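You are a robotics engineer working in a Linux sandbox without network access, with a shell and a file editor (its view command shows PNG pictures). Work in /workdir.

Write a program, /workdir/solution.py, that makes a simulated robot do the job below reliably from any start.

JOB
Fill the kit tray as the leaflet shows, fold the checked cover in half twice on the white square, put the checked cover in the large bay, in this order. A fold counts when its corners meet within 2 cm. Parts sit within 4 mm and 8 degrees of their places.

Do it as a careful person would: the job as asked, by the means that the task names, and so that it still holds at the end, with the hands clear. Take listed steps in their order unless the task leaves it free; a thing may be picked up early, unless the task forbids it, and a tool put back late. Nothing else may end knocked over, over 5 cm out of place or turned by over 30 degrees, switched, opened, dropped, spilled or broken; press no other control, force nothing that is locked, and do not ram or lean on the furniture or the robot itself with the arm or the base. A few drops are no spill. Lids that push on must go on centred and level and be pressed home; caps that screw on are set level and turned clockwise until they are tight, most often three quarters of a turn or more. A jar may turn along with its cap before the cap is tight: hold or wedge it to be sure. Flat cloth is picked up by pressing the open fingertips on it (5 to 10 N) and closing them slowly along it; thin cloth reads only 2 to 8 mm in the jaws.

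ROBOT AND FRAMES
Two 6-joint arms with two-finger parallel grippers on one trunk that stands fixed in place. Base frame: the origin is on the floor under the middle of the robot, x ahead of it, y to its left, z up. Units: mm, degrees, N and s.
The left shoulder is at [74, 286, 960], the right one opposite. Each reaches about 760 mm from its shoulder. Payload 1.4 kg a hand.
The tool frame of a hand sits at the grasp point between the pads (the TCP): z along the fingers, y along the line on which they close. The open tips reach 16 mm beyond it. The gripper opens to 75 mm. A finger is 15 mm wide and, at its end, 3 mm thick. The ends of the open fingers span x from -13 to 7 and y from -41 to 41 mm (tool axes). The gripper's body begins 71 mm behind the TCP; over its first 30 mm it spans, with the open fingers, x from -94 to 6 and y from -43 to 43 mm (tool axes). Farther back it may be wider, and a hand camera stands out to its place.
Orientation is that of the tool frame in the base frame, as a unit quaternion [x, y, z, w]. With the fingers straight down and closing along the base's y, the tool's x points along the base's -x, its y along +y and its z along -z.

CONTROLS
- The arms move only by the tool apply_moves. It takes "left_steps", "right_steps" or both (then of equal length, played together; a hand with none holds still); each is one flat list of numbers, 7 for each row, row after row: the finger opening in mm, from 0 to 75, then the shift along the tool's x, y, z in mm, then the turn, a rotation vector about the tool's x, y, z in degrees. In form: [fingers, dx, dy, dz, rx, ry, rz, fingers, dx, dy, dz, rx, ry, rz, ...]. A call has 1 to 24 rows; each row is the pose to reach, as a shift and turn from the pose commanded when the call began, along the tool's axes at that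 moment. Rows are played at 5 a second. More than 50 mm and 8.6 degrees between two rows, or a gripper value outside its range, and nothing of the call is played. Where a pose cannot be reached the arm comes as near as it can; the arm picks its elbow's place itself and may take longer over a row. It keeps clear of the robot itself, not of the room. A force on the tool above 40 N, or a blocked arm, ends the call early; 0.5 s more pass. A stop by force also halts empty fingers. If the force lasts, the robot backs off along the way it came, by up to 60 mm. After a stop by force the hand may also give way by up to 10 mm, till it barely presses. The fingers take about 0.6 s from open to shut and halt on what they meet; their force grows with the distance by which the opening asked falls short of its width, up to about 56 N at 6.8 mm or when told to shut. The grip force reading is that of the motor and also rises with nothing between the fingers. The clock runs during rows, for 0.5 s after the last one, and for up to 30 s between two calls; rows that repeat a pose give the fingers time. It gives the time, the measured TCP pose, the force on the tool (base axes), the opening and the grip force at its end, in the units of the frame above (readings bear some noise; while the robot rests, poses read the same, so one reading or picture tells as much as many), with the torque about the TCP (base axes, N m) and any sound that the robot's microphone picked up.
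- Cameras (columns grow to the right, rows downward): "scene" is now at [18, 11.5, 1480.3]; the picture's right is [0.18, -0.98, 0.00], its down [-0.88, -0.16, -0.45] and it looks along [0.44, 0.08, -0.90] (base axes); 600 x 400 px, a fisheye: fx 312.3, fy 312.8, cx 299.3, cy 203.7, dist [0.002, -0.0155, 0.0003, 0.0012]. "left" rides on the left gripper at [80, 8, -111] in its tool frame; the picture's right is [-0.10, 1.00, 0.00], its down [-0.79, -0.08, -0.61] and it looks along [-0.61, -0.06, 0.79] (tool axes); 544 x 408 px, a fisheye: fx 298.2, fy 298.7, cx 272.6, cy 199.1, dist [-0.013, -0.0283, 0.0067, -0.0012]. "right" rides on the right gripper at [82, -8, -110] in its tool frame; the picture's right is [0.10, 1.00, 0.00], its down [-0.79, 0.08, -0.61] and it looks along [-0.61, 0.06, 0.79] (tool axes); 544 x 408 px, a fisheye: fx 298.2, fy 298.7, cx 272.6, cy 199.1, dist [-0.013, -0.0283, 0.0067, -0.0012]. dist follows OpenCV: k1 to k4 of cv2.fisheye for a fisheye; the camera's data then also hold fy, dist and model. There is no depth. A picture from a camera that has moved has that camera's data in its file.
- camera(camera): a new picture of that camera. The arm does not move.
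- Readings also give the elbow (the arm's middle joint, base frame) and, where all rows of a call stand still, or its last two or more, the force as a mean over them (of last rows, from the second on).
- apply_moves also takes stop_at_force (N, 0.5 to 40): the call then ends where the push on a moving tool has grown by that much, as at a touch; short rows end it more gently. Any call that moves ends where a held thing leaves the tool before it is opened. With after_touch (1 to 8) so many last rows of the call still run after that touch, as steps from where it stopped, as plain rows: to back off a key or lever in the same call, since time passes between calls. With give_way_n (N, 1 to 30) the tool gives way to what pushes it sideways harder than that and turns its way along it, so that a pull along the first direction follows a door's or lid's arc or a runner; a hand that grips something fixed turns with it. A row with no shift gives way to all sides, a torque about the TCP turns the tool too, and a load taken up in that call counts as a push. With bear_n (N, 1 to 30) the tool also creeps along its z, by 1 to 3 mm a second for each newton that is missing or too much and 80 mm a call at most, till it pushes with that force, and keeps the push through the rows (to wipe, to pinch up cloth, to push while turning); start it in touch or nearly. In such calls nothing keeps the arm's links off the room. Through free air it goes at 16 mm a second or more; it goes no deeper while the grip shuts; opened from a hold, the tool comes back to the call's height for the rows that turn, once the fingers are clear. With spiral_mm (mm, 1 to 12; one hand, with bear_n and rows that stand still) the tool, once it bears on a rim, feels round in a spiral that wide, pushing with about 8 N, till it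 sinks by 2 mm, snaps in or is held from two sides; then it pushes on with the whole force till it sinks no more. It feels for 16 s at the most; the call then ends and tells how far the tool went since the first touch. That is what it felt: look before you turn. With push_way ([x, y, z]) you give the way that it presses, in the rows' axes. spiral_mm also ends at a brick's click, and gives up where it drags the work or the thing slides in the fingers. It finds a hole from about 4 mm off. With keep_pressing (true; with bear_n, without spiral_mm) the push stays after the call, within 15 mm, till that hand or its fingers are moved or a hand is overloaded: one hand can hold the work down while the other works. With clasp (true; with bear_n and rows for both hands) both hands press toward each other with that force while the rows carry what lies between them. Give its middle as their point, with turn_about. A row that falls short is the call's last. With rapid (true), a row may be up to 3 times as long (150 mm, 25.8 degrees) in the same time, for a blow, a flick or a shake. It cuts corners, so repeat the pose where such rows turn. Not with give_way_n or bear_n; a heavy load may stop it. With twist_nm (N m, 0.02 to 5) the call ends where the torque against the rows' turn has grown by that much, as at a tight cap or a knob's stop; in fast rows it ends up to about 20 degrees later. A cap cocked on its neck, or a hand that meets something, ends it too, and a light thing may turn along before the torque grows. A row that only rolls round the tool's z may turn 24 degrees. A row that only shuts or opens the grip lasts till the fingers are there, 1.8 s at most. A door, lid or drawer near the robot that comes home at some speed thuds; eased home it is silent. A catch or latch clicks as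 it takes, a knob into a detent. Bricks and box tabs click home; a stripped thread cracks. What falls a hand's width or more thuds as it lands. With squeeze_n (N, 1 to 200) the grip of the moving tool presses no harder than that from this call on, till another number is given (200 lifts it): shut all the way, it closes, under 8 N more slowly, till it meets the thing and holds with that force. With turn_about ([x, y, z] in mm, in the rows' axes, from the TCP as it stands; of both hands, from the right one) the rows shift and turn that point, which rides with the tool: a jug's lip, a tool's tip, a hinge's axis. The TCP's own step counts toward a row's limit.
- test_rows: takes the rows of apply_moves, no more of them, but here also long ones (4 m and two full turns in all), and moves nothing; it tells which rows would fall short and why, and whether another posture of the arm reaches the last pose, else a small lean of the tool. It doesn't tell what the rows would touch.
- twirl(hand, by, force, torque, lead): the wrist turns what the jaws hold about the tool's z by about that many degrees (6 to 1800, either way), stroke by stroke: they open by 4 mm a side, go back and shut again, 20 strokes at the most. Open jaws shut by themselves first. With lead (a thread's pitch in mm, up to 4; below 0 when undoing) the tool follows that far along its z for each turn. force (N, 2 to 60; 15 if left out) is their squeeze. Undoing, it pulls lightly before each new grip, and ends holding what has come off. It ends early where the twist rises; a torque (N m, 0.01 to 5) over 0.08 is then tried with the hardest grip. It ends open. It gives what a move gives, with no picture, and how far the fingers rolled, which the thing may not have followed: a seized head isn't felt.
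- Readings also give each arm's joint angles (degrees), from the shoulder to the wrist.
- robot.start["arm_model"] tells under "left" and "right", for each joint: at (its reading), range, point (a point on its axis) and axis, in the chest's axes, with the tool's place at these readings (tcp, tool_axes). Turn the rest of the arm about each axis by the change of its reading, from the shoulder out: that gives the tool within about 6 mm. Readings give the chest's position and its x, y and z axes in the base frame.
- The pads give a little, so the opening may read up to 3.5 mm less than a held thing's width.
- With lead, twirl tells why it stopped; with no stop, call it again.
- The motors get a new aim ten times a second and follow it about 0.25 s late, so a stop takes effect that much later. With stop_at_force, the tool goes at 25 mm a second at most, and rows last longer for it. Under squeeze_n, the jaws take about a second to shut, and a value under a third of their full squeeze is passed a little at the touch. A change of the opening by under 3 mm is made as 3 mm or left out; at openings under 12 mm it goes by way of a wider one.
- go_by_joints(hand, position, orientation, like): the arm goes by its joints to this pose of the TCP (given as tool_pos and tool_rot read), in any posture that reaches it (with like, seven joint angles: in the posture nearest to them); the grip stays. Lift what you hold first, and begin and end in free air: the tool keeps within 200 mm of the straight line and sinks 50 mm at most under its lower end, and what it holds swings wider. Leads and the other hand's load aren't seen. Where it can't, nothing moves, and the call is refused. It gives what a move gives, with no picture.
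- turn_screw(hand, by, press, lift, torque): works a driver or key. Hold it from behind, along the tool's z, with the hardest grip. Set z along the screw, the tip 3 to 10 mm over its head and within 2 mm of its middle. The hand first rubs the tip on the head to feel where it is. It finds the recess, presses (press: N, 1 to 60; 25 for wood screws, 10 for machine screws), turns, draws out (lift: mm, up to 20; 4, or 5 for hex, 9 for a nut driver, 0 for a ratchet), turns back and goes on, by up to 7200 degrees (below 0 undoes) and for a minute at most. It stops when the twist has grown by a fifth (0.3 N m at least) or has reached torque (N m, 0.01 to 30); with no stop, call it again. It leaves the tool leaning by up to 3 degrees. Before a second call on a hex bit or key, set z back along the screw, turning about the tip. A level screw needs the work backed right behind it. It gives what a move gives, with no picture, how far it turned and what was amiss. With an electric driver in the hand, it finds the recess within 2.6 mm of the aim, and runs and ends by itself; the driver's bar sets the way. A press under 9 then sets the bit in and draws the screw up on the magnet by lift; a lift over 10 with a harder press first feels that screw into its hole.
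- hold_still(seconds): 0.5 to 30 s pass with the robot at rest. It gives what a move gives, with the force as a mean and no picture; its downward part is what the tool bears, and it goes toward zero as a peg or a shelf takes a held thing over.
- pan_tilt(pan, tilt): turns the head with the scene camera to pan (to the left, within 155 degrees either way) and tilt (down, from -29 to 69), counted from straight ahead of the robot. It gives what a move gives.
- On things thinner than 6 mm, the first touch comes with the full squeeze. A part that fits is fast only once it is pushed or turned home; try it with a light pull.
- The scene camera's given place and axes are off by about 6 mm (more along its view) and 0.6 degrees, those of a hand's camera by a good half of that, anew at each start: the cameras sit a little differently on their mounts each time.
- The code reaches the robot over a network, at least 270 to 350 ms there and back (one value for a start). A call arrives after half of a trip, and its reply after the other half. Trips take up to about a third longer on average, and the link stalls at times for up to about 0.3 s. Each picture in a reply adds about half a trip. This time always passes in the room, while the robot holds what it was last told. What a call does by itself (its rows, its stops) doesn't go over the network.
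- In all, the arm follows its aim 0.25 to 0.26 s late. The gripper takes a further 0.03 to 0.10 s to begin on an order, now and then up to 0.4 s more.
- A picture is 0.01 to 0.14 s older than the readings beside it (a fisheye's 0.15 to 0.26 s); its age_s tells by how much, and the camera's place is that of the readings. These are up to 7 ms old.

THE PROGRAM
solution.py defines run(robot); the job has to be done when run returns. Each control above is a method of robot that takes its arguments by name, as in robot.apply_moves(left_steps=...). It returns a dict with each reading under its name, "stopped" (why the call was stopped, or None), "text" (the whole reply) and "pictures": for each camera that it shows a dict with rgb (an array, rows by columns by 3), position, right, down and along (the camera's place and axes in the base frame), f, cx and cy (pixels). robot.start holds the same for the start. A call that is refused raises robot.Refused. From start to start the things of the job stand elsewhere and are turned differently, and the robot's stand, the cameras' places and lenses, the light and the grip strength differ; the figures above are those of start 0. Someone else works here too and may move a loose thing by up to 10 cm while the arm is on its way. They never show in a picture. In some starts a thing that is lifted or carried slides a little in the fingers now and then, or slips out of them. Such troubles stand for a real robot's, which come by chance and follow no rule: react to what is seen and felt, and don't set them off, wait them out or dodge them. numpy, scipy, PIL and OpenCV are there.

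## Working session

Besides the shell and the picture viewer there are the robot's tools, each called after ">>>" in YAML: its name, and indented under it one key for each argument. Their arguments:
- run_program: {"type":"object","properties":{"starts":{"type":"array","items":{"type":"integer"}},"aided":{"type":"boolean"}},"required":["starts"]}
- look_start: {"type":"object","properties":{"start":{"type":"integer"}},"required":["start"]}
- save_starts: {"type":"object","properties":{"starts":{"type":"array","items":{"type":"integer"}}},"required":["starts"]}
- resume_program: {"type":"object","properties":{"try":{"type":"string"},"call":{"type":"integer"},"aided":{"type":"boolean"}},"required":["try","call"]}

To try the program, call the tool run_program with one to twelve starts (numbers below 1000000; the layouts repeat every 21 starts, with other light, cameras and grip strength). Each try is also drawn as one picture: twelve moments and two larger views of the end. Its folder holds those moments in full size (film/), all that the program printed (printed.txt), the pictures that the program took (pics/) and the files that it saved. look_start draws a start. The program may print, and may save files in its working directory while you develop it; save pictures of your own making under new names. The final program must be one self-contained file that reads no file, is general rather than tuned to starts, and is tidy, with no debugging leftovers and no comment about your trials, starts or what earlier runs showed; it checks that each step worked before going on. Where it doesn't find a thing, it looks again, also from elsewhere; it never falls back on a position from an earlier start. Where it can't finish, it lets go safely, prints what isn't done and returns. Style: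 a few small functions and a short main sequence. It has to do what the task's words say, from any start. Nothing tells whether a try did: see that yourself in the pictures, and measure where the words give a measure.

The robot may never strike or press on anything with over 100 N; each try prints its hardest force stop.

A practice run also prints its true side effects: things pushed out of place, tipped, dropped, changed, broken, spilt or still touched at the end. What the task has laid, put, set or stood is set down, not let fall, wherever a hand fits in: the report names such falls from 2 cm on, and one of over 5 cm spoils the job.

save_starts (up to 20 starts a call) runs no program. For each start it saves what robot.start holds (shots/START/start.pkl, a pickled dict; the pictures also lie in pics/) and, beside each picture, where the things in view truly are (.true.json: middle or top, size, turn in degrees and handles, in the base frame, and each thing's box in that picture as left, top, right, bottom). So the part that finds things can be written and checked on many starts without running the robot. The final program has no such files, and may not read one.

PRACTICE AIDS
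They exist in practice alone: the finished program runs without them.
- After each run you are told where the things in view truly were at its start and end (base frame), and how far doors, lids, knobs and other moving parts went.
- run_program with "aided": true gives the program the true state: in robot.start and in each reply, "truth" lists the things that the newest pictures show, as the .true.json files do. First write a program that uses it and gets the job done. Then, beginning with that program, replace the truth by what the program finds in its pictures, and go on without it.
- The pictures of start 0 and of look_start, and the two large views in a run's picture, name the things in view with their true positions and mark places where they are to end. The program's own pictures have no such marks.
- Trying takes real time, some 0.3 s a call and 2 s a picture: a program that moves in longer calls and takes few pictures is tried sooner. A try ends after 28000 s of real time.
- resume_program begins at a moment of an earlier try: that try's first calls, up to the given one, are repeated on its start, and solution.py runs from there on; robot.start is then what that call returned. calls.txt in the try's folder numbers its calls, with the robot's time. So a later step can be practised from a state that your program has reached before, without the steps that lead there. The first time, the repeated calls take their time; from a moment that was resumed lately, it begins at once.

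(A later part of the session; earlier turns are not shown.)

View /workdir/m.png

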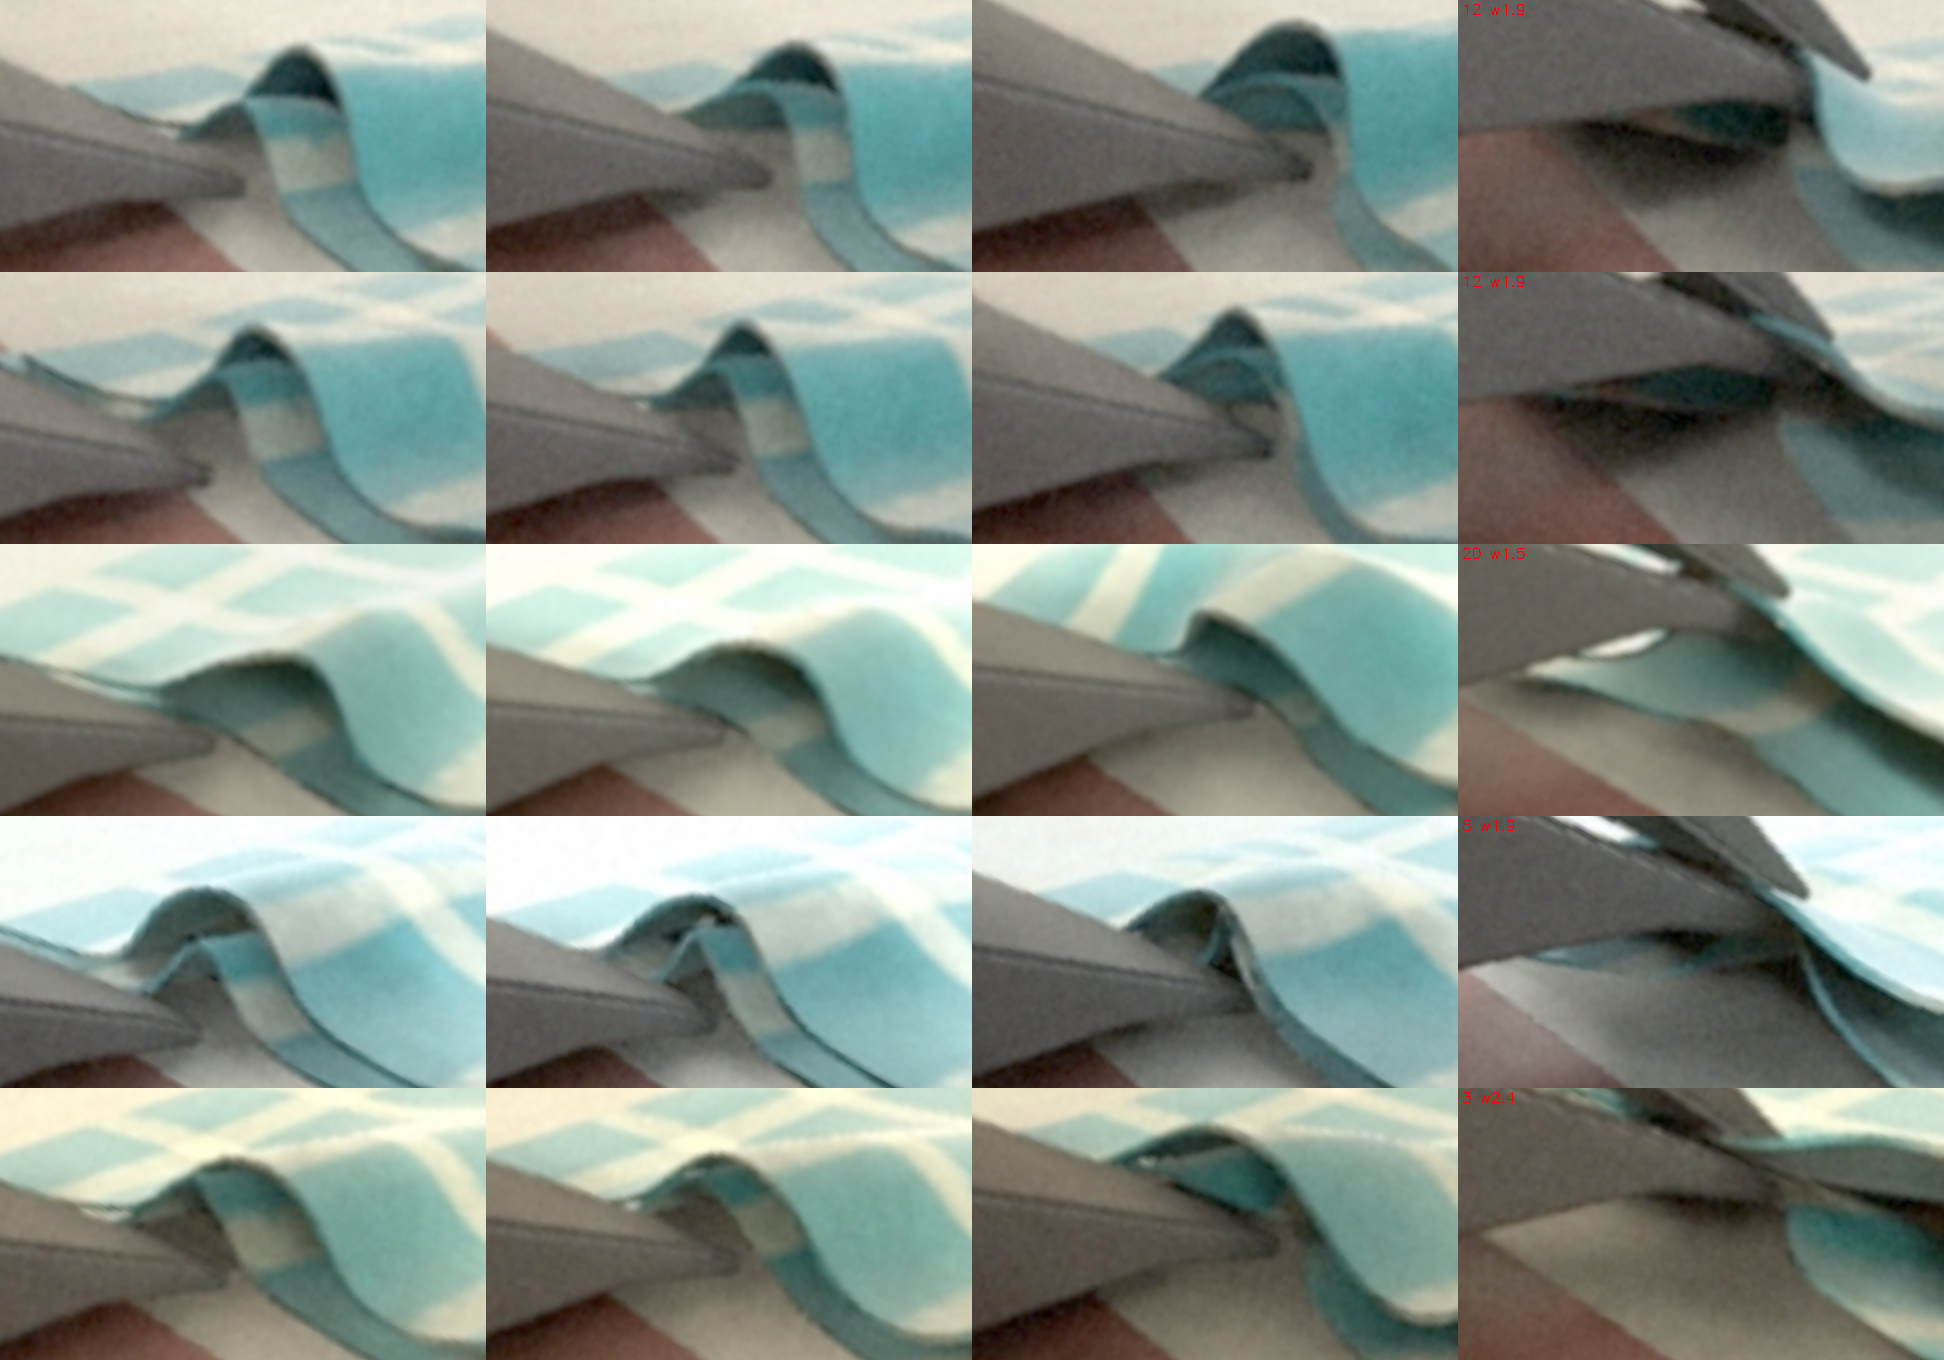

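```bash
cd /workdir && ls src dev exp | head -120 && cat exp/clothlib.py | head -80 && cat /tmp/variants | head -30
```

```text
dev:
base0.py
build.sh
cam0.py
cloth.sh
f2.py
f3.py
final.py
fing.pkl
firsts.pkl
fit0.py
fits12.pkl
full.sh
kin.py
kin_probe.py
kshow.py
layouts.py
lib.py
looks.py
map.py
mont.py
mouth.py
mouth2.py
mouth3.py
mouth4.py
p1.py
p2.py
p3.py
p4.py
p5.py
plot.py
s1.py
s10.py
s11.py
s12.py
s13.py
s14.py
s15.py
s16.py
s17.py
s18.py
s19.py
s2.py
s20.py
s21.py
s22.py
s23.py
s24.py
s25.py
s26.py
s27.py
s28.py
s29.py
s3.py
s30.py
s31.py
s32.py
s33.py
s34.py
s35.py
s36.py
s37.py
s4.py
s5.py
s6.py
s7.py
s8.py
s9.py
seq.py
show.py
t1.py
t10.py
t11.py
t12.py
t13.py
t14.py
t15.py
t16.py
t17.py
t2.py
t20.py
t21.py
t22.py
t23.py
t24.py
t25.py
t26.py
t27.py
t28.py
t29.py
t3.py
t30.py
t31.py
t32.py
t33.py
t34.py
t35.py
t4.py
t40.py
t41.py
t5.py
t50.py
t51.py
t52.py
t53.py
t54.py
t55.py
t56.py
t57.py
t58.py
t59.py
t6.py
t60.py
t61.py
t7.py
t70.py
t71.py
t72.py
t73.py
t74.py
SHIFT=[0]; BENCH=[0]
class P:
    stop=''; watch=0; topple=''; topple2=1; yawt=0
    inset1=19; open1=45.; mid1=18.; up1=4; force1=10.
    force2=22.; thick2=1.9; inset2=57; span=8; open2=58.; amount2=29.; bear2=3.5; centre=1; deeper=1; edge2=18; aheads=[(-18,-14,-10,-6,-3),(0,3),(6,9),(12,15,18,18)]; short=8; land=14; arc=[(0, 0, 0, 50), (0.06, 2, 0, 37), (0.2, 21, 2, 6), (0.45, 25, 5, -50), (0.8, 27, 10, -50), (.95, 7, 6, -50), (1, 0, 0, -50)]
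    inside=26; at=20; drop=3.5; force3=7; shove=2; lift=60; behind=10; z3=1; z4=5; in3=24; pull=8; low=40; gap3=64.; twist=12; first=27
    reach3=44; depth3=26; slide3=7; rise3=19; tilt3=28; yaw=-22; far3=26; left3=-41; inward=[-41,53,0.]
    up3=[(0, 24, 52), (16, 55, 30), (50, 95, 12), (85, 140, 5), (95, 190, 0), (80, 245, 0)]
    lay=[(185,235,0),(175,185,0),(145,155,0),(110,120,0),(70,80,5),(4,20,20),(0,14,30)]
def truth(robot,tag):
    r=shot(robot,'scene',what=tag); c=tlist(r,'checked cover')
    if not c: return np.zeros((4,3)),None
    return np.array(c[0]['own_corners'])+SHIFT[0],c[0]
def handshot(A,tag):
    return shot(A.robot,A.side,what=tag,qs=[B.q for B in A.bench.arms],force=A.force,apart=gap_between(*[B.balls(B.q,round(B.width)) for B in A.bench.arms]),campose=A.camera_pose(),pose=A.pose(),width=A.width)
def variant():
    import os
    n=int(open('/tmp/variant').read()) if os.path.exists('/tmp/variant') else 0
    open('/tmp/variant','w').write(str(n+1)); return n
def I(a): return np.round(a).astype(int).tolist()
def stack(k,c=None):
    "x,y of the corners relative to the far right one of the flat cover: top static, inner moved, outer moved"
    d=(k[[1,0,3]]-k[2])[:,:2]
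    return '%s max %.0f'%(I(d),norm(k[:,None]-k).max())+(' top %d open %.2f'%(c['top_z']-740,c['lies_open']) if c else '')
def NOTE(tag,A,**kw):
    r=handshot(A,tag); c=tlist(r,'checked cover'); p,R=A.pose(); tip=p+15.5*R[:,2]
    LOG[-1]['kw']=kw
    k=np.array(c[0]['own_corners'])+SHIFT[0] if c else None
    if tag in('g3','tent3') and c: print(' ',tag,stack(k),end='')
    if tag in('shut2','pulled','over','hang3','laid3') and c: print(' ',tag,A.width,'corners-tip',I((k-tip)[[0,3] if tag in('shut2','pulled') else [0,3,1,2]]),end='')
    if tag in('peek3','in3','on3','held3','shut3'): print(' ',tag,kw.get('w',A.width),stack(k) if c else '',I(k[2]-tip) if c and tag=='shut3' else '')
    if tag=='pinched' and c: print('corner err',I(kw['corner']-k[0]),'swing %.0f cost %.1f'%(kw['swing'],kw['cost']),A.width,end='')
    if tag=='fetched' and c: print(' fetched',A.width,stack(k),I(k[0]-tip))
    if tag=='in': print(' in',I(p-kw['aim'][0]),'lvl %.1f'%kw['level'],end='')
    if 'tilt' in kw: print(' tilt',kw['tilt'],end='')
    if tag=='pulled' and c: print(' goal-k',I((kw['goal']-k[[1,2]])[:,:2]))
def apply(v):
    print(v)
    for k,x in v.items(): setattr(P,k,staticmethod(x) if callable(x) else x)
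[{'centre': 1, 'open2': 66.0, 'amount2': 28.0, 'edge2': 11, 'inset2': 60, 'stop': 'two'}, {}, {}, {'centre': 1, 'open2': 66.0, 'amount2': 28.0, 'edge2': 11, 'inset2': 60, 'stop': 'two'}, {'centre': 1, 'open2': 66.0, 'amount2': 28.0, 'edge2': 11, 'inset2': 60, 'stop': 'two'}, {'centre': 0, 'stop': 'two'}, {'centre': 1, 'stop': 'two'}, {'centre': 1, 'stop': 'two'}, {'centre': 0, 'open2': 66.0, 'amount2': 28.0, 'edge2': 11, 'inset2': 60, 'stop': 'two'}, {'centre': 0, 'stop': 'two'}, {}, {'centre': 0, 'open2': 66.0, 'amount2': 28.0, 'edge2': 11, 'inset2': 60, 'stop': ''}, {'centre': 0, 'open2': 66.0, 'amount2': 28.0, 'edge2': 11, 'inset2': 60, 'stop': 'two'}, {}, {}, {}, {}, {}, {'centre': 1, 'stop': 'two', 'topple': 'pincushion', 'topple2': 0}, {}, {'centre': 1, 'open2': 66.0, 'amount2': 28.0, 'edge2': 11, 'inset2': 60, 'stop': 'two'}]
```

```bash
cd /workdir && wc -l src/* && cat src/h_cloth.py
```

```text
  111 src/a_geometry.py
  322 src/b_vision.py
   65 src/c_cover.py
  155 src/c_parts.py
  129 src/d_bench.py
  257 src/e_arm.py
   57 src/f_calibrate.py
  315 src/g_kit.py
  461 src/h_cloth.py
  107 src/z_main.py
 1979 total


# ---------------------------------------------------------------- moves on cloth

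def tip_pose(spot, r):
    """The tool's pose, turned by r, at which the lowest part of the shut fingertips is at spot."""
    return spot - np.clip(-40 * r[..., 2:, 0], -7, 7) * r[..., 0] - 15.5 * r[..., 2], r


def pad_pose(spot, r, opening=0.0):
    """The tool's pose, rolled on its side by r, at which the end of the lower pad is at spot."""
    return spot - 15.5 * r[:, 2] + np.sign(r[2, 1]) * r[:, 1] * opening / 2, r


def rolled(way, roll, tilt):
    """The hand with its camera toward the robot, tilted outward, and rolled so that its fingers lean toward way."""
    return turn(np.cross(way, UP) * roll) @ facing(heading(way) - 90 * np.sign(way[1]), tilt)


def leaning(arm, p, r):
    """The joint angles for the pose, leant outward about the fingertips no more than the arm's reach needs."""
    way = heading(p - arm.base)
    rs = about(2, way) @ about(1, -np.arange(0, 56, 2)) @ about(2, -way) @ r
    qs = arm.angles(p + 15.5 * (r - rs)[..., 2], rs)
    return qs[in_range(qs, 4).argmax()]


def between(keys, step):
    """Rows at most step apart on the straight lines through the keys."""
    keys = np.array(keys, float)
    return [row for a, b in zip(keys, keys[1:]) for row in np.linspace(a, b, int(norm(b - a) / step) + 2)[1:]]


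def trace(arm, poses, opening=None, rest=1):
    arm.follow([leaning(arm, *pose) for pose in poses], opening, rest, learn=False)


def carry(poses, step, rest=2):
    """Take the hands, in step with each other, in straight lines to their poses."""
    count = max(len(arm.line(*pose, step)) for arm, pose in poses.items())
    aims = {arm: arm.aims([arm.angles(*x) for x in arm.line(*pose, count=count)]) for arm, pose in poses.items()}
    play({arm: rows + rows[-1:] * rest for arm, rows in aims.items()}, {})


def hover(cover, poses, opening):
    """Bring the open hands over their poses, and see that the cover is still there."""
    for arm, (p, r) in list(poses.items())[::-1]:
        arm.travel(leaning(arm, p + 55 * UP, r), opening=opening)
    if cover.moved(arm.bench.look(park=False)):
        raise Trouble('the cover has been moved')


def press(poses, force):
    """Come down from the hover and press the fingertips on the cloth. Gives the aims that keep them pressed."""
    carry({arm: (p + 14 * UP, r) for arm, (p, r) in poses.items()}, 15)
    aims = {}
    for arm, (p, r) in poses.items():
        arm.settle(p + 7 * UP, r, 1.5, 2)
        path = [arm.angles(p + height * UP, r) for height in (3, 1, 0)]
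        rows = arm.aims(path)
        aims[arm] = rows + [rows[-1] + share * strain(path[-1], -force * UP) for share in (0.5, 1, 1)]
    play(aims, {})
    return {arm: rows[-1] for arm, rows in aims.items()}


def close_slowly(aims, width=0.0):
    """Close the fingers to width while the arms keep their aims; cloth that gives makes the robot stop on the way."""
    for _ in range(4):
        start = max(min(arm.width, arm.opening) for arm in aims)
        widths = np.maximum(width, np.arange(start - 4, min(start, width) - 12, -4))
        if not play({arm: [aim] * len(widths) for arm, aim in aims.items()}, dict.fromkeys(aims, widths))['stopped']:
            break


def holding(arms):
    return all(0.8 < arm.width < 12 for arm in arms)


def let_go(arms):
    """Open the upright fingers by and by and draw them up out of the cloth."""
    poses = {arm: arm.pose() for arm in arms}
    play({arm: arm.aims([leaning(arm, p + height * UP, r) for height in (0, 0, 1, 5, 20, 45, 85, 85)])
          for arm, (p, r) in poses.items()}, {arm: [arm.width + gap for gap in (4, 10, 18, 22)] for arm in arms})


def gather(arm, p, r, toward, opening, amount, force, shove=0.0):
    """Press the open fingertips on all layers, and draw the one toward the other so that a low tent rises between."""
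    press({arm: (p, r)}, force)
    q = arm.angles(p, r)
    moving = arm.angles(p + 20 * toward, r) - q
    extra = arm.friction(q, np.where(abs(moving) > 0.5, np.sign(moving), arm.way)) + strain(q, shove * toward - force * UP)
    for _ in range(3):
        shut = np.minimum(min(amount, opening), np.arange(opening - min(arm.width, opening) + 4, amount + 12, 4))
        if not play({arm: [arm.angles(p + toward * s / 2, r) + extra for s in shut]}, {arm: opening - shut})['stopped']:
            break
    stands, axes = arm.pose()
    return toward * (toward @ (stands + 15.5 * axes[:, 2] - p - 15.5 * r[:, 2]))


def find_mouth(view, mouth, way, out):
    """Where near mouth the cloth's lower edge leaves room for a finger, and how high that room is."""
    asides, heights = np.arange(-40, 46), np.arange(-14, 20, 0.5)
    for _ in range(2):
        cloth = sample(view.red, view.project(mouth + np.outer(heights, UP)[:, None] + np.outer(asides, out))) < -0.17
        cloth = cv2.morphologyEx(cloth.astype(np.uint8), cv2.MORPH_CLOSE, np.ones((1, 11)))
        edge = np.where(cloth.any(0), heights[cloth.argmax(0)], 20)
        flat, ray = np.median(edge[:22]), mouth - view.p
        mouth = mouth - way * np.clip(flat * (ray @ way) / ray[2], -8, 8)
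    room = np.array([edge[k - 5:k + 6].min() - flat for k in range(32, 60)])
    best = (np.minimum(room, 5.5) - abs(asides[32:60] - 4) / 30).argmax()
    return mouth + asides[32 + best] * out, room[best]


def slide_under(arm, mouth, way, out, r, opening):
    """Slide the lower finger along the table into the tent's mouth. Gives where that mouth is."""
    def pose(ahead, height):
        return pad_pose(mouth + ahead * way + height * UP, r, opening)
    trace(arm, [pose(-30, height) for height in (38, 26, 14)])
    arm.settle(*pose(-22, 6), 1.5, 3)
    seen, room = find_mouth(arm.look(), mouth, way, out)
    NOTE('mouth', arm, room=room, aside=(seen - mouth) @ out, ahead=(seen - mouth) @ way)
    mouth = mouth + P.centre * ((seen - mouth) @ out) * out + P.deeper * ((seen - mouth) @ way) * way
    arm.settle(*pose(-22, 6), 1.5, 2)
    trace(arm, [pose(-22, height) for height in (2, -2, -6)], rest=2)
    NOTE('pre2', arm)
    level = (arm.pose()[0] - pose(-22, 0)[0])[2]
    for aheads in P.aheads:
        trace(arm, [pose(ahead, level - P.bear2) for ahead in aheads], rest=2)
        NOTE('slid2', arm, level=level, at=arm.pose()[0] - pose(0, level)[0], axes=np.array([way, out, UP]))
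    return mouth


def shut_on(arm, spot, r):
    """Shut the rolled hand so that the upper finger comes down on the lower one, which rises to spot."""
    widths = np.linspace(arm.opening, 0, 9)[1:]
    aims = arm.aims([arm.angles(*pad_pose(spot - 10 * UP * width / arm.opening, r, width)) for width in widths])
    play({arm: aims}, {arm: widths})
    close_slowly({arm: aims[-1]})
    return holding([arm])


def slide_out(arm, way, reach):
    """Open the rolled hand and draw its lower finger out from under the cloth, toward way by reach at most."""
    p, r = arm.pose()
    steps = [(0, 0, 6), (0, -2, 12), (0, -3, 18), (.1, -3, 22), (.3, -2, 22), (.55, 1, 22), (.8, 9, 22), (1, 35, 22),
             (1, 80, 22)]
    trace(arm, [pad_pose(p + 15.5 * r[:, 2] + share * reach * way + height * UP, r, width - 2)
                for share, height, width in steps], [width for *_, width in steps])


# ---------------------------------------------------------------- the first fold

def holds(arm, spots, ridges):
    """Ways to pinch up a ridge at the first spot and take it through the others: cost, poses and joint angles.

    The hand leans outward no more than the arm's reach needs; at the first spot its jaws are level and square."""
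    skew, flip = np.array(list(product(range(-24, 25, 12), (0, 180)))).T[..., None, None]
    spots, leans, aloft = np.array(spots)[:, None], np.arange(0, 53, 4), np.arange(len(spots))[:, None] > 0
    yaw = np.array(ridges)[:, None] + flip + skew * aloft
    way = np.where(aloft, heading(spots - arm.base), yaw)
    p, r = tip_pose(spots, about(2, way) @ about(1, -leans) @ about(2, -way) @ facing(yaw))
    qs = arm.angles(p + 4 * UP, r)
    usable = in_range(qs, 4) & (aloft | (qs[..., 2] > 45))
    found = []
    for k in np.flatnonzero(usable.any(2).all(1)):
        least = k, np.arange(len(spots)), usable[k].argmax(1)
        slant = leans[least[2]]
        if abs(np.diff(qs[least], axis=0)).max() < 120 and all(arm.reaches(q) and arm.room(q, 40.0) > 1 for q in qs[least]):
            found.append(((skew[k].item() / 12) ** 2 + (slant[0] / 25) ** 2 + (slant.max() / 40) ** 2,
                          list(zip(p[least], r[least])), [arm.balls(q) for q in qs[least]]))
    return found


def plan_first_fold(bench, grips):
    """The cost and the poses by which both hands take the cover up across its middle and trail it down double."""
    ridge, span, plans = heading(grips[0] - grips[1]), norm(grips[0] - grips[1]), [(np.inf, None)]
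    for x, aside in product((365, 385, 345, 325, 305), (20, -10)):
        if x < bench.square[0] - 105 or x + 175 > bench.leaflet[0] + LEAFLET[0, 0]:
            continue
        options = []
        for arm, grip, side in zip(bench.arms, grips, (1, -1)):
            end = at([x - 68, bench.square[1] + aside + side * span / 2])
            run = [end + [ahead, 0, height] for ahead, height in ((232, 166), (180, 135), (128, 105), (0, 6))]
            options.append(holds(arm, [grip, grip + 168 * UP, *run], [ridge] * 2 + [90] * 4))
        plans += [(a[0] + b[0] + abs(x - 365) / 60 + (aside < 0) * 0.3, dict(zip(bench.arms, (a[1], b[1]))))
                  for a, b in product(*options) if all(gap_between(*pair) > 22 for pair in zip(a[2], b[2]))]
    return min(plans, key=lambda plan: plan[0])


def side_grips(cover):
    """Where to pinch the flat cover: just inside the middles of its left and right edge."""
    a, b, c, d = max((np.roll(cover.corners, k, 0) for k in range(4)), key=lambda k: (k[1] - k[0])[0])
    left = unit(c + d - a - b)
    return [cover.crossing(middle - 40 * out, out) - P.inset1 * out for middle, out in (((c + d) / 2, left), ((a + b) / 2, -left))]


def drag_nearer(bench, cover):
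    """Draw the flat cover by its near right corner toward the right arm."""
    arm, corner = bench.arms[1], min(cover.corners, key=lambda corner: corner[0] + corner[1])
    shift = at([255, bench.square[1] - 155]) - corner
    spot = corner + 40 * unit(cover.middle - corner)
    p, r = upright(arm, spot, unit(spot - arm.base))
    hover(cover, {arm: (p, r)}, 0.0)
    press({arm: (p, r)}, 5.0)
    path = [arm.angles(spot, r) for spot in between([p, p + shift], 6)]
    play({arm: [aim + strain(q, -5 * UP + 2 * unit(shift)) for aim, q in zip(arm.aims(path), path)]}, {})
    NOTE('dragged', arm)
    trace(arm, [(arm.pose()[0] + height * UP, r) for height in (0, 3, 8, 20, 45, 80)])


def to_stripe(arm, spot, within=17):
    """The shift along the jaws from spot to the cover's nearest pale stripe, as the hand's camera shows it."""
    view, jaws, offsets = arm.look(), unit(arm.pose()[1][:, 1] * [1, 1, 0]), np.arange(-within - 3, within + 3.1, 0.5)
    pixels = view.project(spot + np.outer(offsets, jaws) + np.outer(range(-12, 13), np.cross(jaws, UP))[:, None])
    pale = np.convolve(np.median(sample(view.red, pixels), 0), np.hanning(13), 'valid')
    NOTE('stripe', arm, off=offsets[6 + pale.argmax()])
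    return offsets[6 + pale.argmax()] * jaws


def raise_ridge(arm, p, r):
    """Press the open fingertips on both sides of the middle stripe, push up a low ridge between them and ease off.

    Gives the pose at which the ridge runs between the fingertips."""
    p = p + to_stripe(arm, p + 15.5 * r[:, 2])
    for count in range(3):
        aims = press({arm: (p, r)}, P.force1)
        off = to_stripe(arm, at(arm.tip()))
        if norm(off) < 2.7 or count == 2:
            break
        trace(arm, [(p + height * UP, r) for height in (3, 8, 14)])
        p = p + off
    NOTE('pressed1', arm)
    close_slowly(aims, P.mid1)
    NOTE('tent1', arm)
    p = p + (arm.pose()[0] - p) * [1, 1, 0]
    arm.move(p + P.up1 * UP, r, 2, rest=2, learn=False)
    return p, r


def straddle(arm, p, r):
    """Bring the open fingertips down on both sides of a ridge. Gives the pose at which it runs between them."""
    arm.move(p + 14 * UP, r, 15)
    arm.settle(p + P.up1 * UP, r, 1.5, 3)
    off = to_stripe(arm, at(arm.tip(), 10), 10)
    if 2.7 < norm(off) < 9.8:
        p = p + off
        arm.settle(p + P.up1 * UP, r, 1.5, 2)
    return p, r


def fold_first(cover, grips, plan):
    """The left hand, which can stand upright at both grips, raises the ridges; both hands take them up."""
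    grip, lifted, start, *run = [dict(zip(plan, poses)) for poses in zip(*plan.values())]
    left, right = plan
    p, r = grip[right]
    hover(cover, {right: (p, r)}, P.open1)
    grip[right] = p + to_stripe(right, p + 15.5 * r[:, 2]), r
    right.park()
    poses = [tip_pose(grips[1], facing(heading(grips[1] - grips[0]), tilt)) for tilt in range(0, 21, 4)]
    p, r = next((pose for pose in poses if left.room(left.angles(pose[0] + 4 * UP, pose[1])) > 1), poses[-1])
    hover(cover, {left: (p, r)}, P.open1)
    p, r = raise_ridge(left, p, r)
    trace(left, [(p + height * UP, r) for height in (8, 16, 34, 59)])
    for arm, (p, r) in grip.items():
        arm.travel(leaning(arm, p + 55 * UP, r), opening=P.open1, rest=3)
    grip = {left: raise_ridge(left, *grip[left]), right: straddle(right, *grip[right])}
    NOTE('up1', list(plan)[0])
    close_slowly({arm: solve(*arm.sent) for arm in plan})
    held = holding(plan)
    NOTE('shut1', list(plan)[0], w=[arm.width for arm in plan])
    if held:
        carry({arm: (p + 30 * UP, r) for arm, (p, r) in grip.items()}, 10)
        NOTE('raised1', list(plan)[0])
        held = holding(plan)
    if held:
        carry(lifted, 13, rest=3)
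        NOTE('lifted1', list(plan)[0])
        carry(start, 25, rest=5)
        NOTE('run1', list(plan)[0])
        for poses in run:
            carry(poses, 12, rest=2 * (poses is run[-1]))
            NOTE('run1', list(plan)[0])
    else:
        carry({arm: (p + 5 * UP, r) for arm, (p, r) in grip.items()}, 10)
    let_go(plan)
    NOTE('run1', list(plan)[0])


# ---------------------------------------------------------------- the second fold and the way to the bay

DEPTH = 18.0  # how far in from its end the folded cover is gripped


def far_side(cover):
    """The folded cover's far left and far right corner, where its edges lie open, and the way out to that side."""
    near, far = (sorted(pair, key=lambda corner: -corner[1])
                 for pair in cover.corners[cover.corners[:, 0].argsort()].reshape(2, 2, 3))
    return far[0], far[1], np.cross(UP, unit(far[1] - far[0] + near[1] - near[0]))


def least_tilt(arm, keys, way):
    """The outward tilt at which the rolled hand best reaches all keys (spot, roll)."""
    def misfit(tilt):
        qs = [arm.angles(*pad_pose(spot, rolled(way, roll, tilt), 30.0)) for spot, roll in keys]
        return sum(not arm.reaches(q, margin) for q in qs for margin in (-4, 0, 3, 6))
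    return min(range(0, 41, 4), key=misfit)


def sweep(arm, keys, way, tilt, step=9.0, rest=1):
    """Take the shut fingertips through the keys (spot, roll)."""
    rows = between([(*spot, roll * 2) for spot, roll in keys], step)
    trace(arm, [pad_pose(row[:3], rolled(way, row[3] / 2, tilt)) for row in rows], rest=rest)


def raise_tent(arm, cover, mouth, way, out):
    """Leave a low tent in the strip's end, that runs from mouth along way. Gives where its mouth has come to be."""
    p, r = upright(arm, mouth + P.edge2 * way + 2 * UP, way)
    hover(cover, {arm: (p, r)}, P.open2)
    aside = gather(arm, p, r, -out, P.open2, P.amount2, P.force2)
    NOTE('gathered', arm, aside=aside @ out)
    arm.move(p + aside + 9 * UP, r, rest=2)
    trace(arm, [(p + aside + height * UP, r) for height in (12, 20, 35, 55, 80)])
    return mouth + aside


def left_lying(arm, origin, way, out, aheads, asides):
    """The share of the table, so far ahead of origin and so far aside, on which the hand's camera sees cloth."""
    view, spots = arm.look(), origin + np.outer(aheads, way) + np.outer(asides, out)[:, None]
    NOTE('bare', arm, view=view, spots=spots)
    return cloth_share(view, spots)


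def hangs_under(arm):
    """How much cloth the camera of the rolled hand sees just under its lower fingertip."""
    view, (p, r) = arm.look(), arm.pose()
    return cloth_share(view, p + np.array(list(product([0], -np.sign(r[2, 1]) * np.arange(9, 17, 2), range(-4, 13, 2)))) @ r.T)


def end_of(cover, side, inset):
    """A point on the cover's left (1) or right (-1) end, inset from its far side, the way in and the way to that side."""
    left, right, out = far_side(cover)
    way = side * np.cross(out, UP)
    return cover.crossing((left + right) / 2 - inset * out, -way), way, out


def fold_second(bench, cover):
    """Take the strip's left end by a tent, draw it clear of the tray and turn it over onto the right end."""
    arm = bench.arms[0]
    mouth, way, out = end_of(cover, 1, P.inset2)
    end = end_of(cover, -1, P.inset2)[0]
    pull = max(0.0, bench.square[1] - 45 - end[1])
    tilt = least_tilt(arm, [(mouth - 20 * way + 5 * UP, 60), (mouth + (DEPTH - pull) * way + 15 * UP, 50),
                            (end - (DEPTH + pull) * way + 14 * UP, -50)], way)
    mouth, hand = raise_tent(arm, cover, mouth, way, out), rolled(way, 60, tilt)
    NOTE('tent2', arm, tilt=tilt, mouth=mouth)
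    arm.travel(leaning(arm, *pad_pose(mouth - 30 * way + 50 * UP, hand, 40.0)), opening=40.0)
    grip = slide_under(arm, mouth, way, out, hand, 40.0) + DEPTH * way
    shut_on(arm, grip + 15 * UP, hand)
    NOTE('shut2', arm)
    sweep(arm, [(grip + 15 * UP, 60), (grip + 30 * UP, 60)], way, tilt, rest=2)
    if left_lying(arm, grip, way, out, range(-16, -5, 2), range(-5, 16, 4)) > 0.2 or arm.width < P.thick2:
        sweep(arm, [(grip + 30 * UP, 60), (grip + 12 * UP, 60)], way, tilt)
        slide_out(arm, -way, 45)
        raise Trouble('the end of the cover is not in the hand')
    start = grip - pull * way + 30 * UP
    sweep(arm, [(grip + 30 * UP, 60), (start, 50)], way, tilt, rest=2)
    NOTE('under', arm, share=hangs_under(arm))
    inset = P.inset2 + P.span - (grip - mouth) @ out
    _, corner, out = far_side(Cover(bench.look(park=False), bench.square))
    goal = corner - inset * out + P.short * np.cross(UP, out) + P.land * UP
    NOTE('pulled', arm, goal=goal, start=start, span=P.span, corner=corner)
    keys = [(start + share * (goal - start) + height * UP + aside * out, roll) for share, height, aside, roll in P.arc]
    sweep(arm, keys, way, tilt)
    NOTE('over', arm)
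    slide_out(arm, way, 45)


def upright(arm, spot, way):
    """The fingertips on spot with the jaws level, leaning along way no more than the arm's reach needs."""
    poses = [tip_pose(spot, facing(heading(way), tilt)) for tilt in range(0, 45, 4)]
    return next((pose for pose in poses if arm.angles(*pose)[2] > 48), poses[-1])


def pinch_edge(arm, cover, near, way, out, inside):
    """Pinch the cover over its creased edge at near. Gives the hand's pose at the pinch."""
    opening = inside + 12
    p, r = tip_pose(near + (inside - opening / 2) * out + 1.5 * UP, facing(heading(-way), 25))
    r = turn(np.cross(out, UP) * np.degrees(P.drop / opening)) @ r
    hover(cover, {arm: (p, r)}, opening)
    aside = gather(arm, p, r, out, opening, opening + 8, P.force3, P.shove)
    NOTE('pinch3', arm, aside=aside @ out - opening / 2)
    return p + aside, r


def take_stack(bench, cover, extra):
    """The left hand lifts the stack's near right corner; the right one goes under its open end there and grips it.

    Gives where it grips, and the way in."""
    helper, arm = bench.arms
    mouth, way, out = end_of(cover, -1, 76)
    grip = end_of(cover, -1, P.reach3)[0] + P.depth3 * way
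    inset = P.at + extra / 2
    near = cover.crossing(cover.crossing(mouth + 40 * way - 45 * out, -way) + inset * way, -out)
    p, r = pinch_edge(helper, cover, near, way, out, P.inside + extra)
    mouth = near + (p + 15.5 * r[:, 2] - near) @ out * out - inset * way

    def pose(ahead, aside, height, twist=P.twist):
        hand = rolled(way, 60 - twist / 4, 0) @ about(2, twist)
        return pad_pose(mouth + ahead * way + aside * out + height * UP, hand, P.gap3)
    trace(helper, [(p + height * UP, r) for height in np.linspace(4, P.first, 4)], rest=2)
    arm.travel(leaning(arm, *pose(-40, 40, 65)), opening=P.gap3)
    arm.move(*pose(-40, 40, 25), rest=3)
    NOTE('low3', arm, mouth=mouth, way=way, out=out, w=helper.width, grip=grip)
    held = holding([helper]) and left_lying(arm, mouth, way, out, range(2, 23, 4), range(-22, -5, 4)) < 0.4
    if held:
        trace(helper, [(p + height * UP, r) for height in np.linspace(P.first + 4, P.lift, 5)], rest=2)
        NOTE('peek3', arm, mouth=mouth, way=way, out=out, w=helper.width, grip=grip)
        tilt = least_tilt(arm, [(grip + 20 * UP, 60)], way)
        arm.move(*pose(-26, P.behind, 14), 7)
        arm.settle(*pose(-22, P.behind, 8), 1.5, 2)
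        trace(arm, [pose(-22, P.behind, 3)] + [pose(ahead, P.behind, P.z3) for ahead in np.arange(-20, P.in3 + 1, 4)], rest=2)
        NOTE('in3', arm)
        carry({helper: (p - P.pull * out + P.low * UP, r), arm: pose(P.in3 + 2, 42, P.z4, 0)}, 4, rest=0)
        trace(arm, arm.line(*pad_pose(grip + P.slide3 * UP, rolled(way, 60, tilt), P.gap3), 5), rest=2)
        NOTE('on3', arm)
        held = shut_on(arm, grip + P.rise3 * UP, rolled(way, 60, tilt))
        held = held and left_lying(arm, grip, way, out, range(-26, -9, 4), range(-38, 3, 5)) < 0.15
        NOTE('held3', arm)
        if not held:
            slide_out(arm, -way, 55)
    if not held:
        helper.move(p + 6 * UP, r, 6, rest=2, learn=False)
    let_go([helper])
    helper.park()
    if not held:
        raise Trouble('not all layers of the cover came up')
    return grip, way


def stow(bench, grip, way):
    """Lift the stack by its loose corners and trail it aslant into the bay."""
    arm = bench.arms[1]
    NOTE('shut3', arm)
    inward = np.array(P.inward)
    way = about(2, heading(inward) - 90) @ way
    keys = [(grip + ahead * way + height * UP, roll) for ahead, height, roll in P.up3]
    trace(arm, arm.line(*pad_pose(keys[0][0], rolled(way, keys[0][1], P.tilt3)), 8), rest=0)
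    sweep(arm, keys, way, P.tilt3, 12, rest=2)
    NOTE('hang3', arm)
    way = about(2, bench.tray[2] + P.yaw) @ unit(inward)
    last = placed(BAY + [P.far3, P.left3, FLOOR], bench.tray)
    keys = [(last + ahead * way + height * UP, roll) for ahead, height, roll in P.lay]
    tilt = next((tilt for tilt in range(P.tilt3, 8, -5) if all(
        arm.reaches(leaning(arm, *pad_pose(spot - [4, 0, 0], rolled(way, roll, tilt))), 0) for spot, roll in keys)), 8)
    trace(arm, arm.line(*pad_pose(keys[0][0], rolled(way, keys[0][1], tilt)), 25), rest=4)
    NOTE('top3', arm, tilt3=tilt)
    sweep(arm, keys, way, tilt)
    NOTE('laid3', arm)
    p, r = arm.pose()
    steps = [(0, 0, 6), (0, 0, 12), (0, 1, 18), (6, 6, 20), (14, 16, 20), (22, 30, 20), (30, 50, 20), (35, 90, 20)]
    trace(arm, [(p - back * way + height * UP, r) for back, height, _ in steps], [width for *_, width in steps])
```

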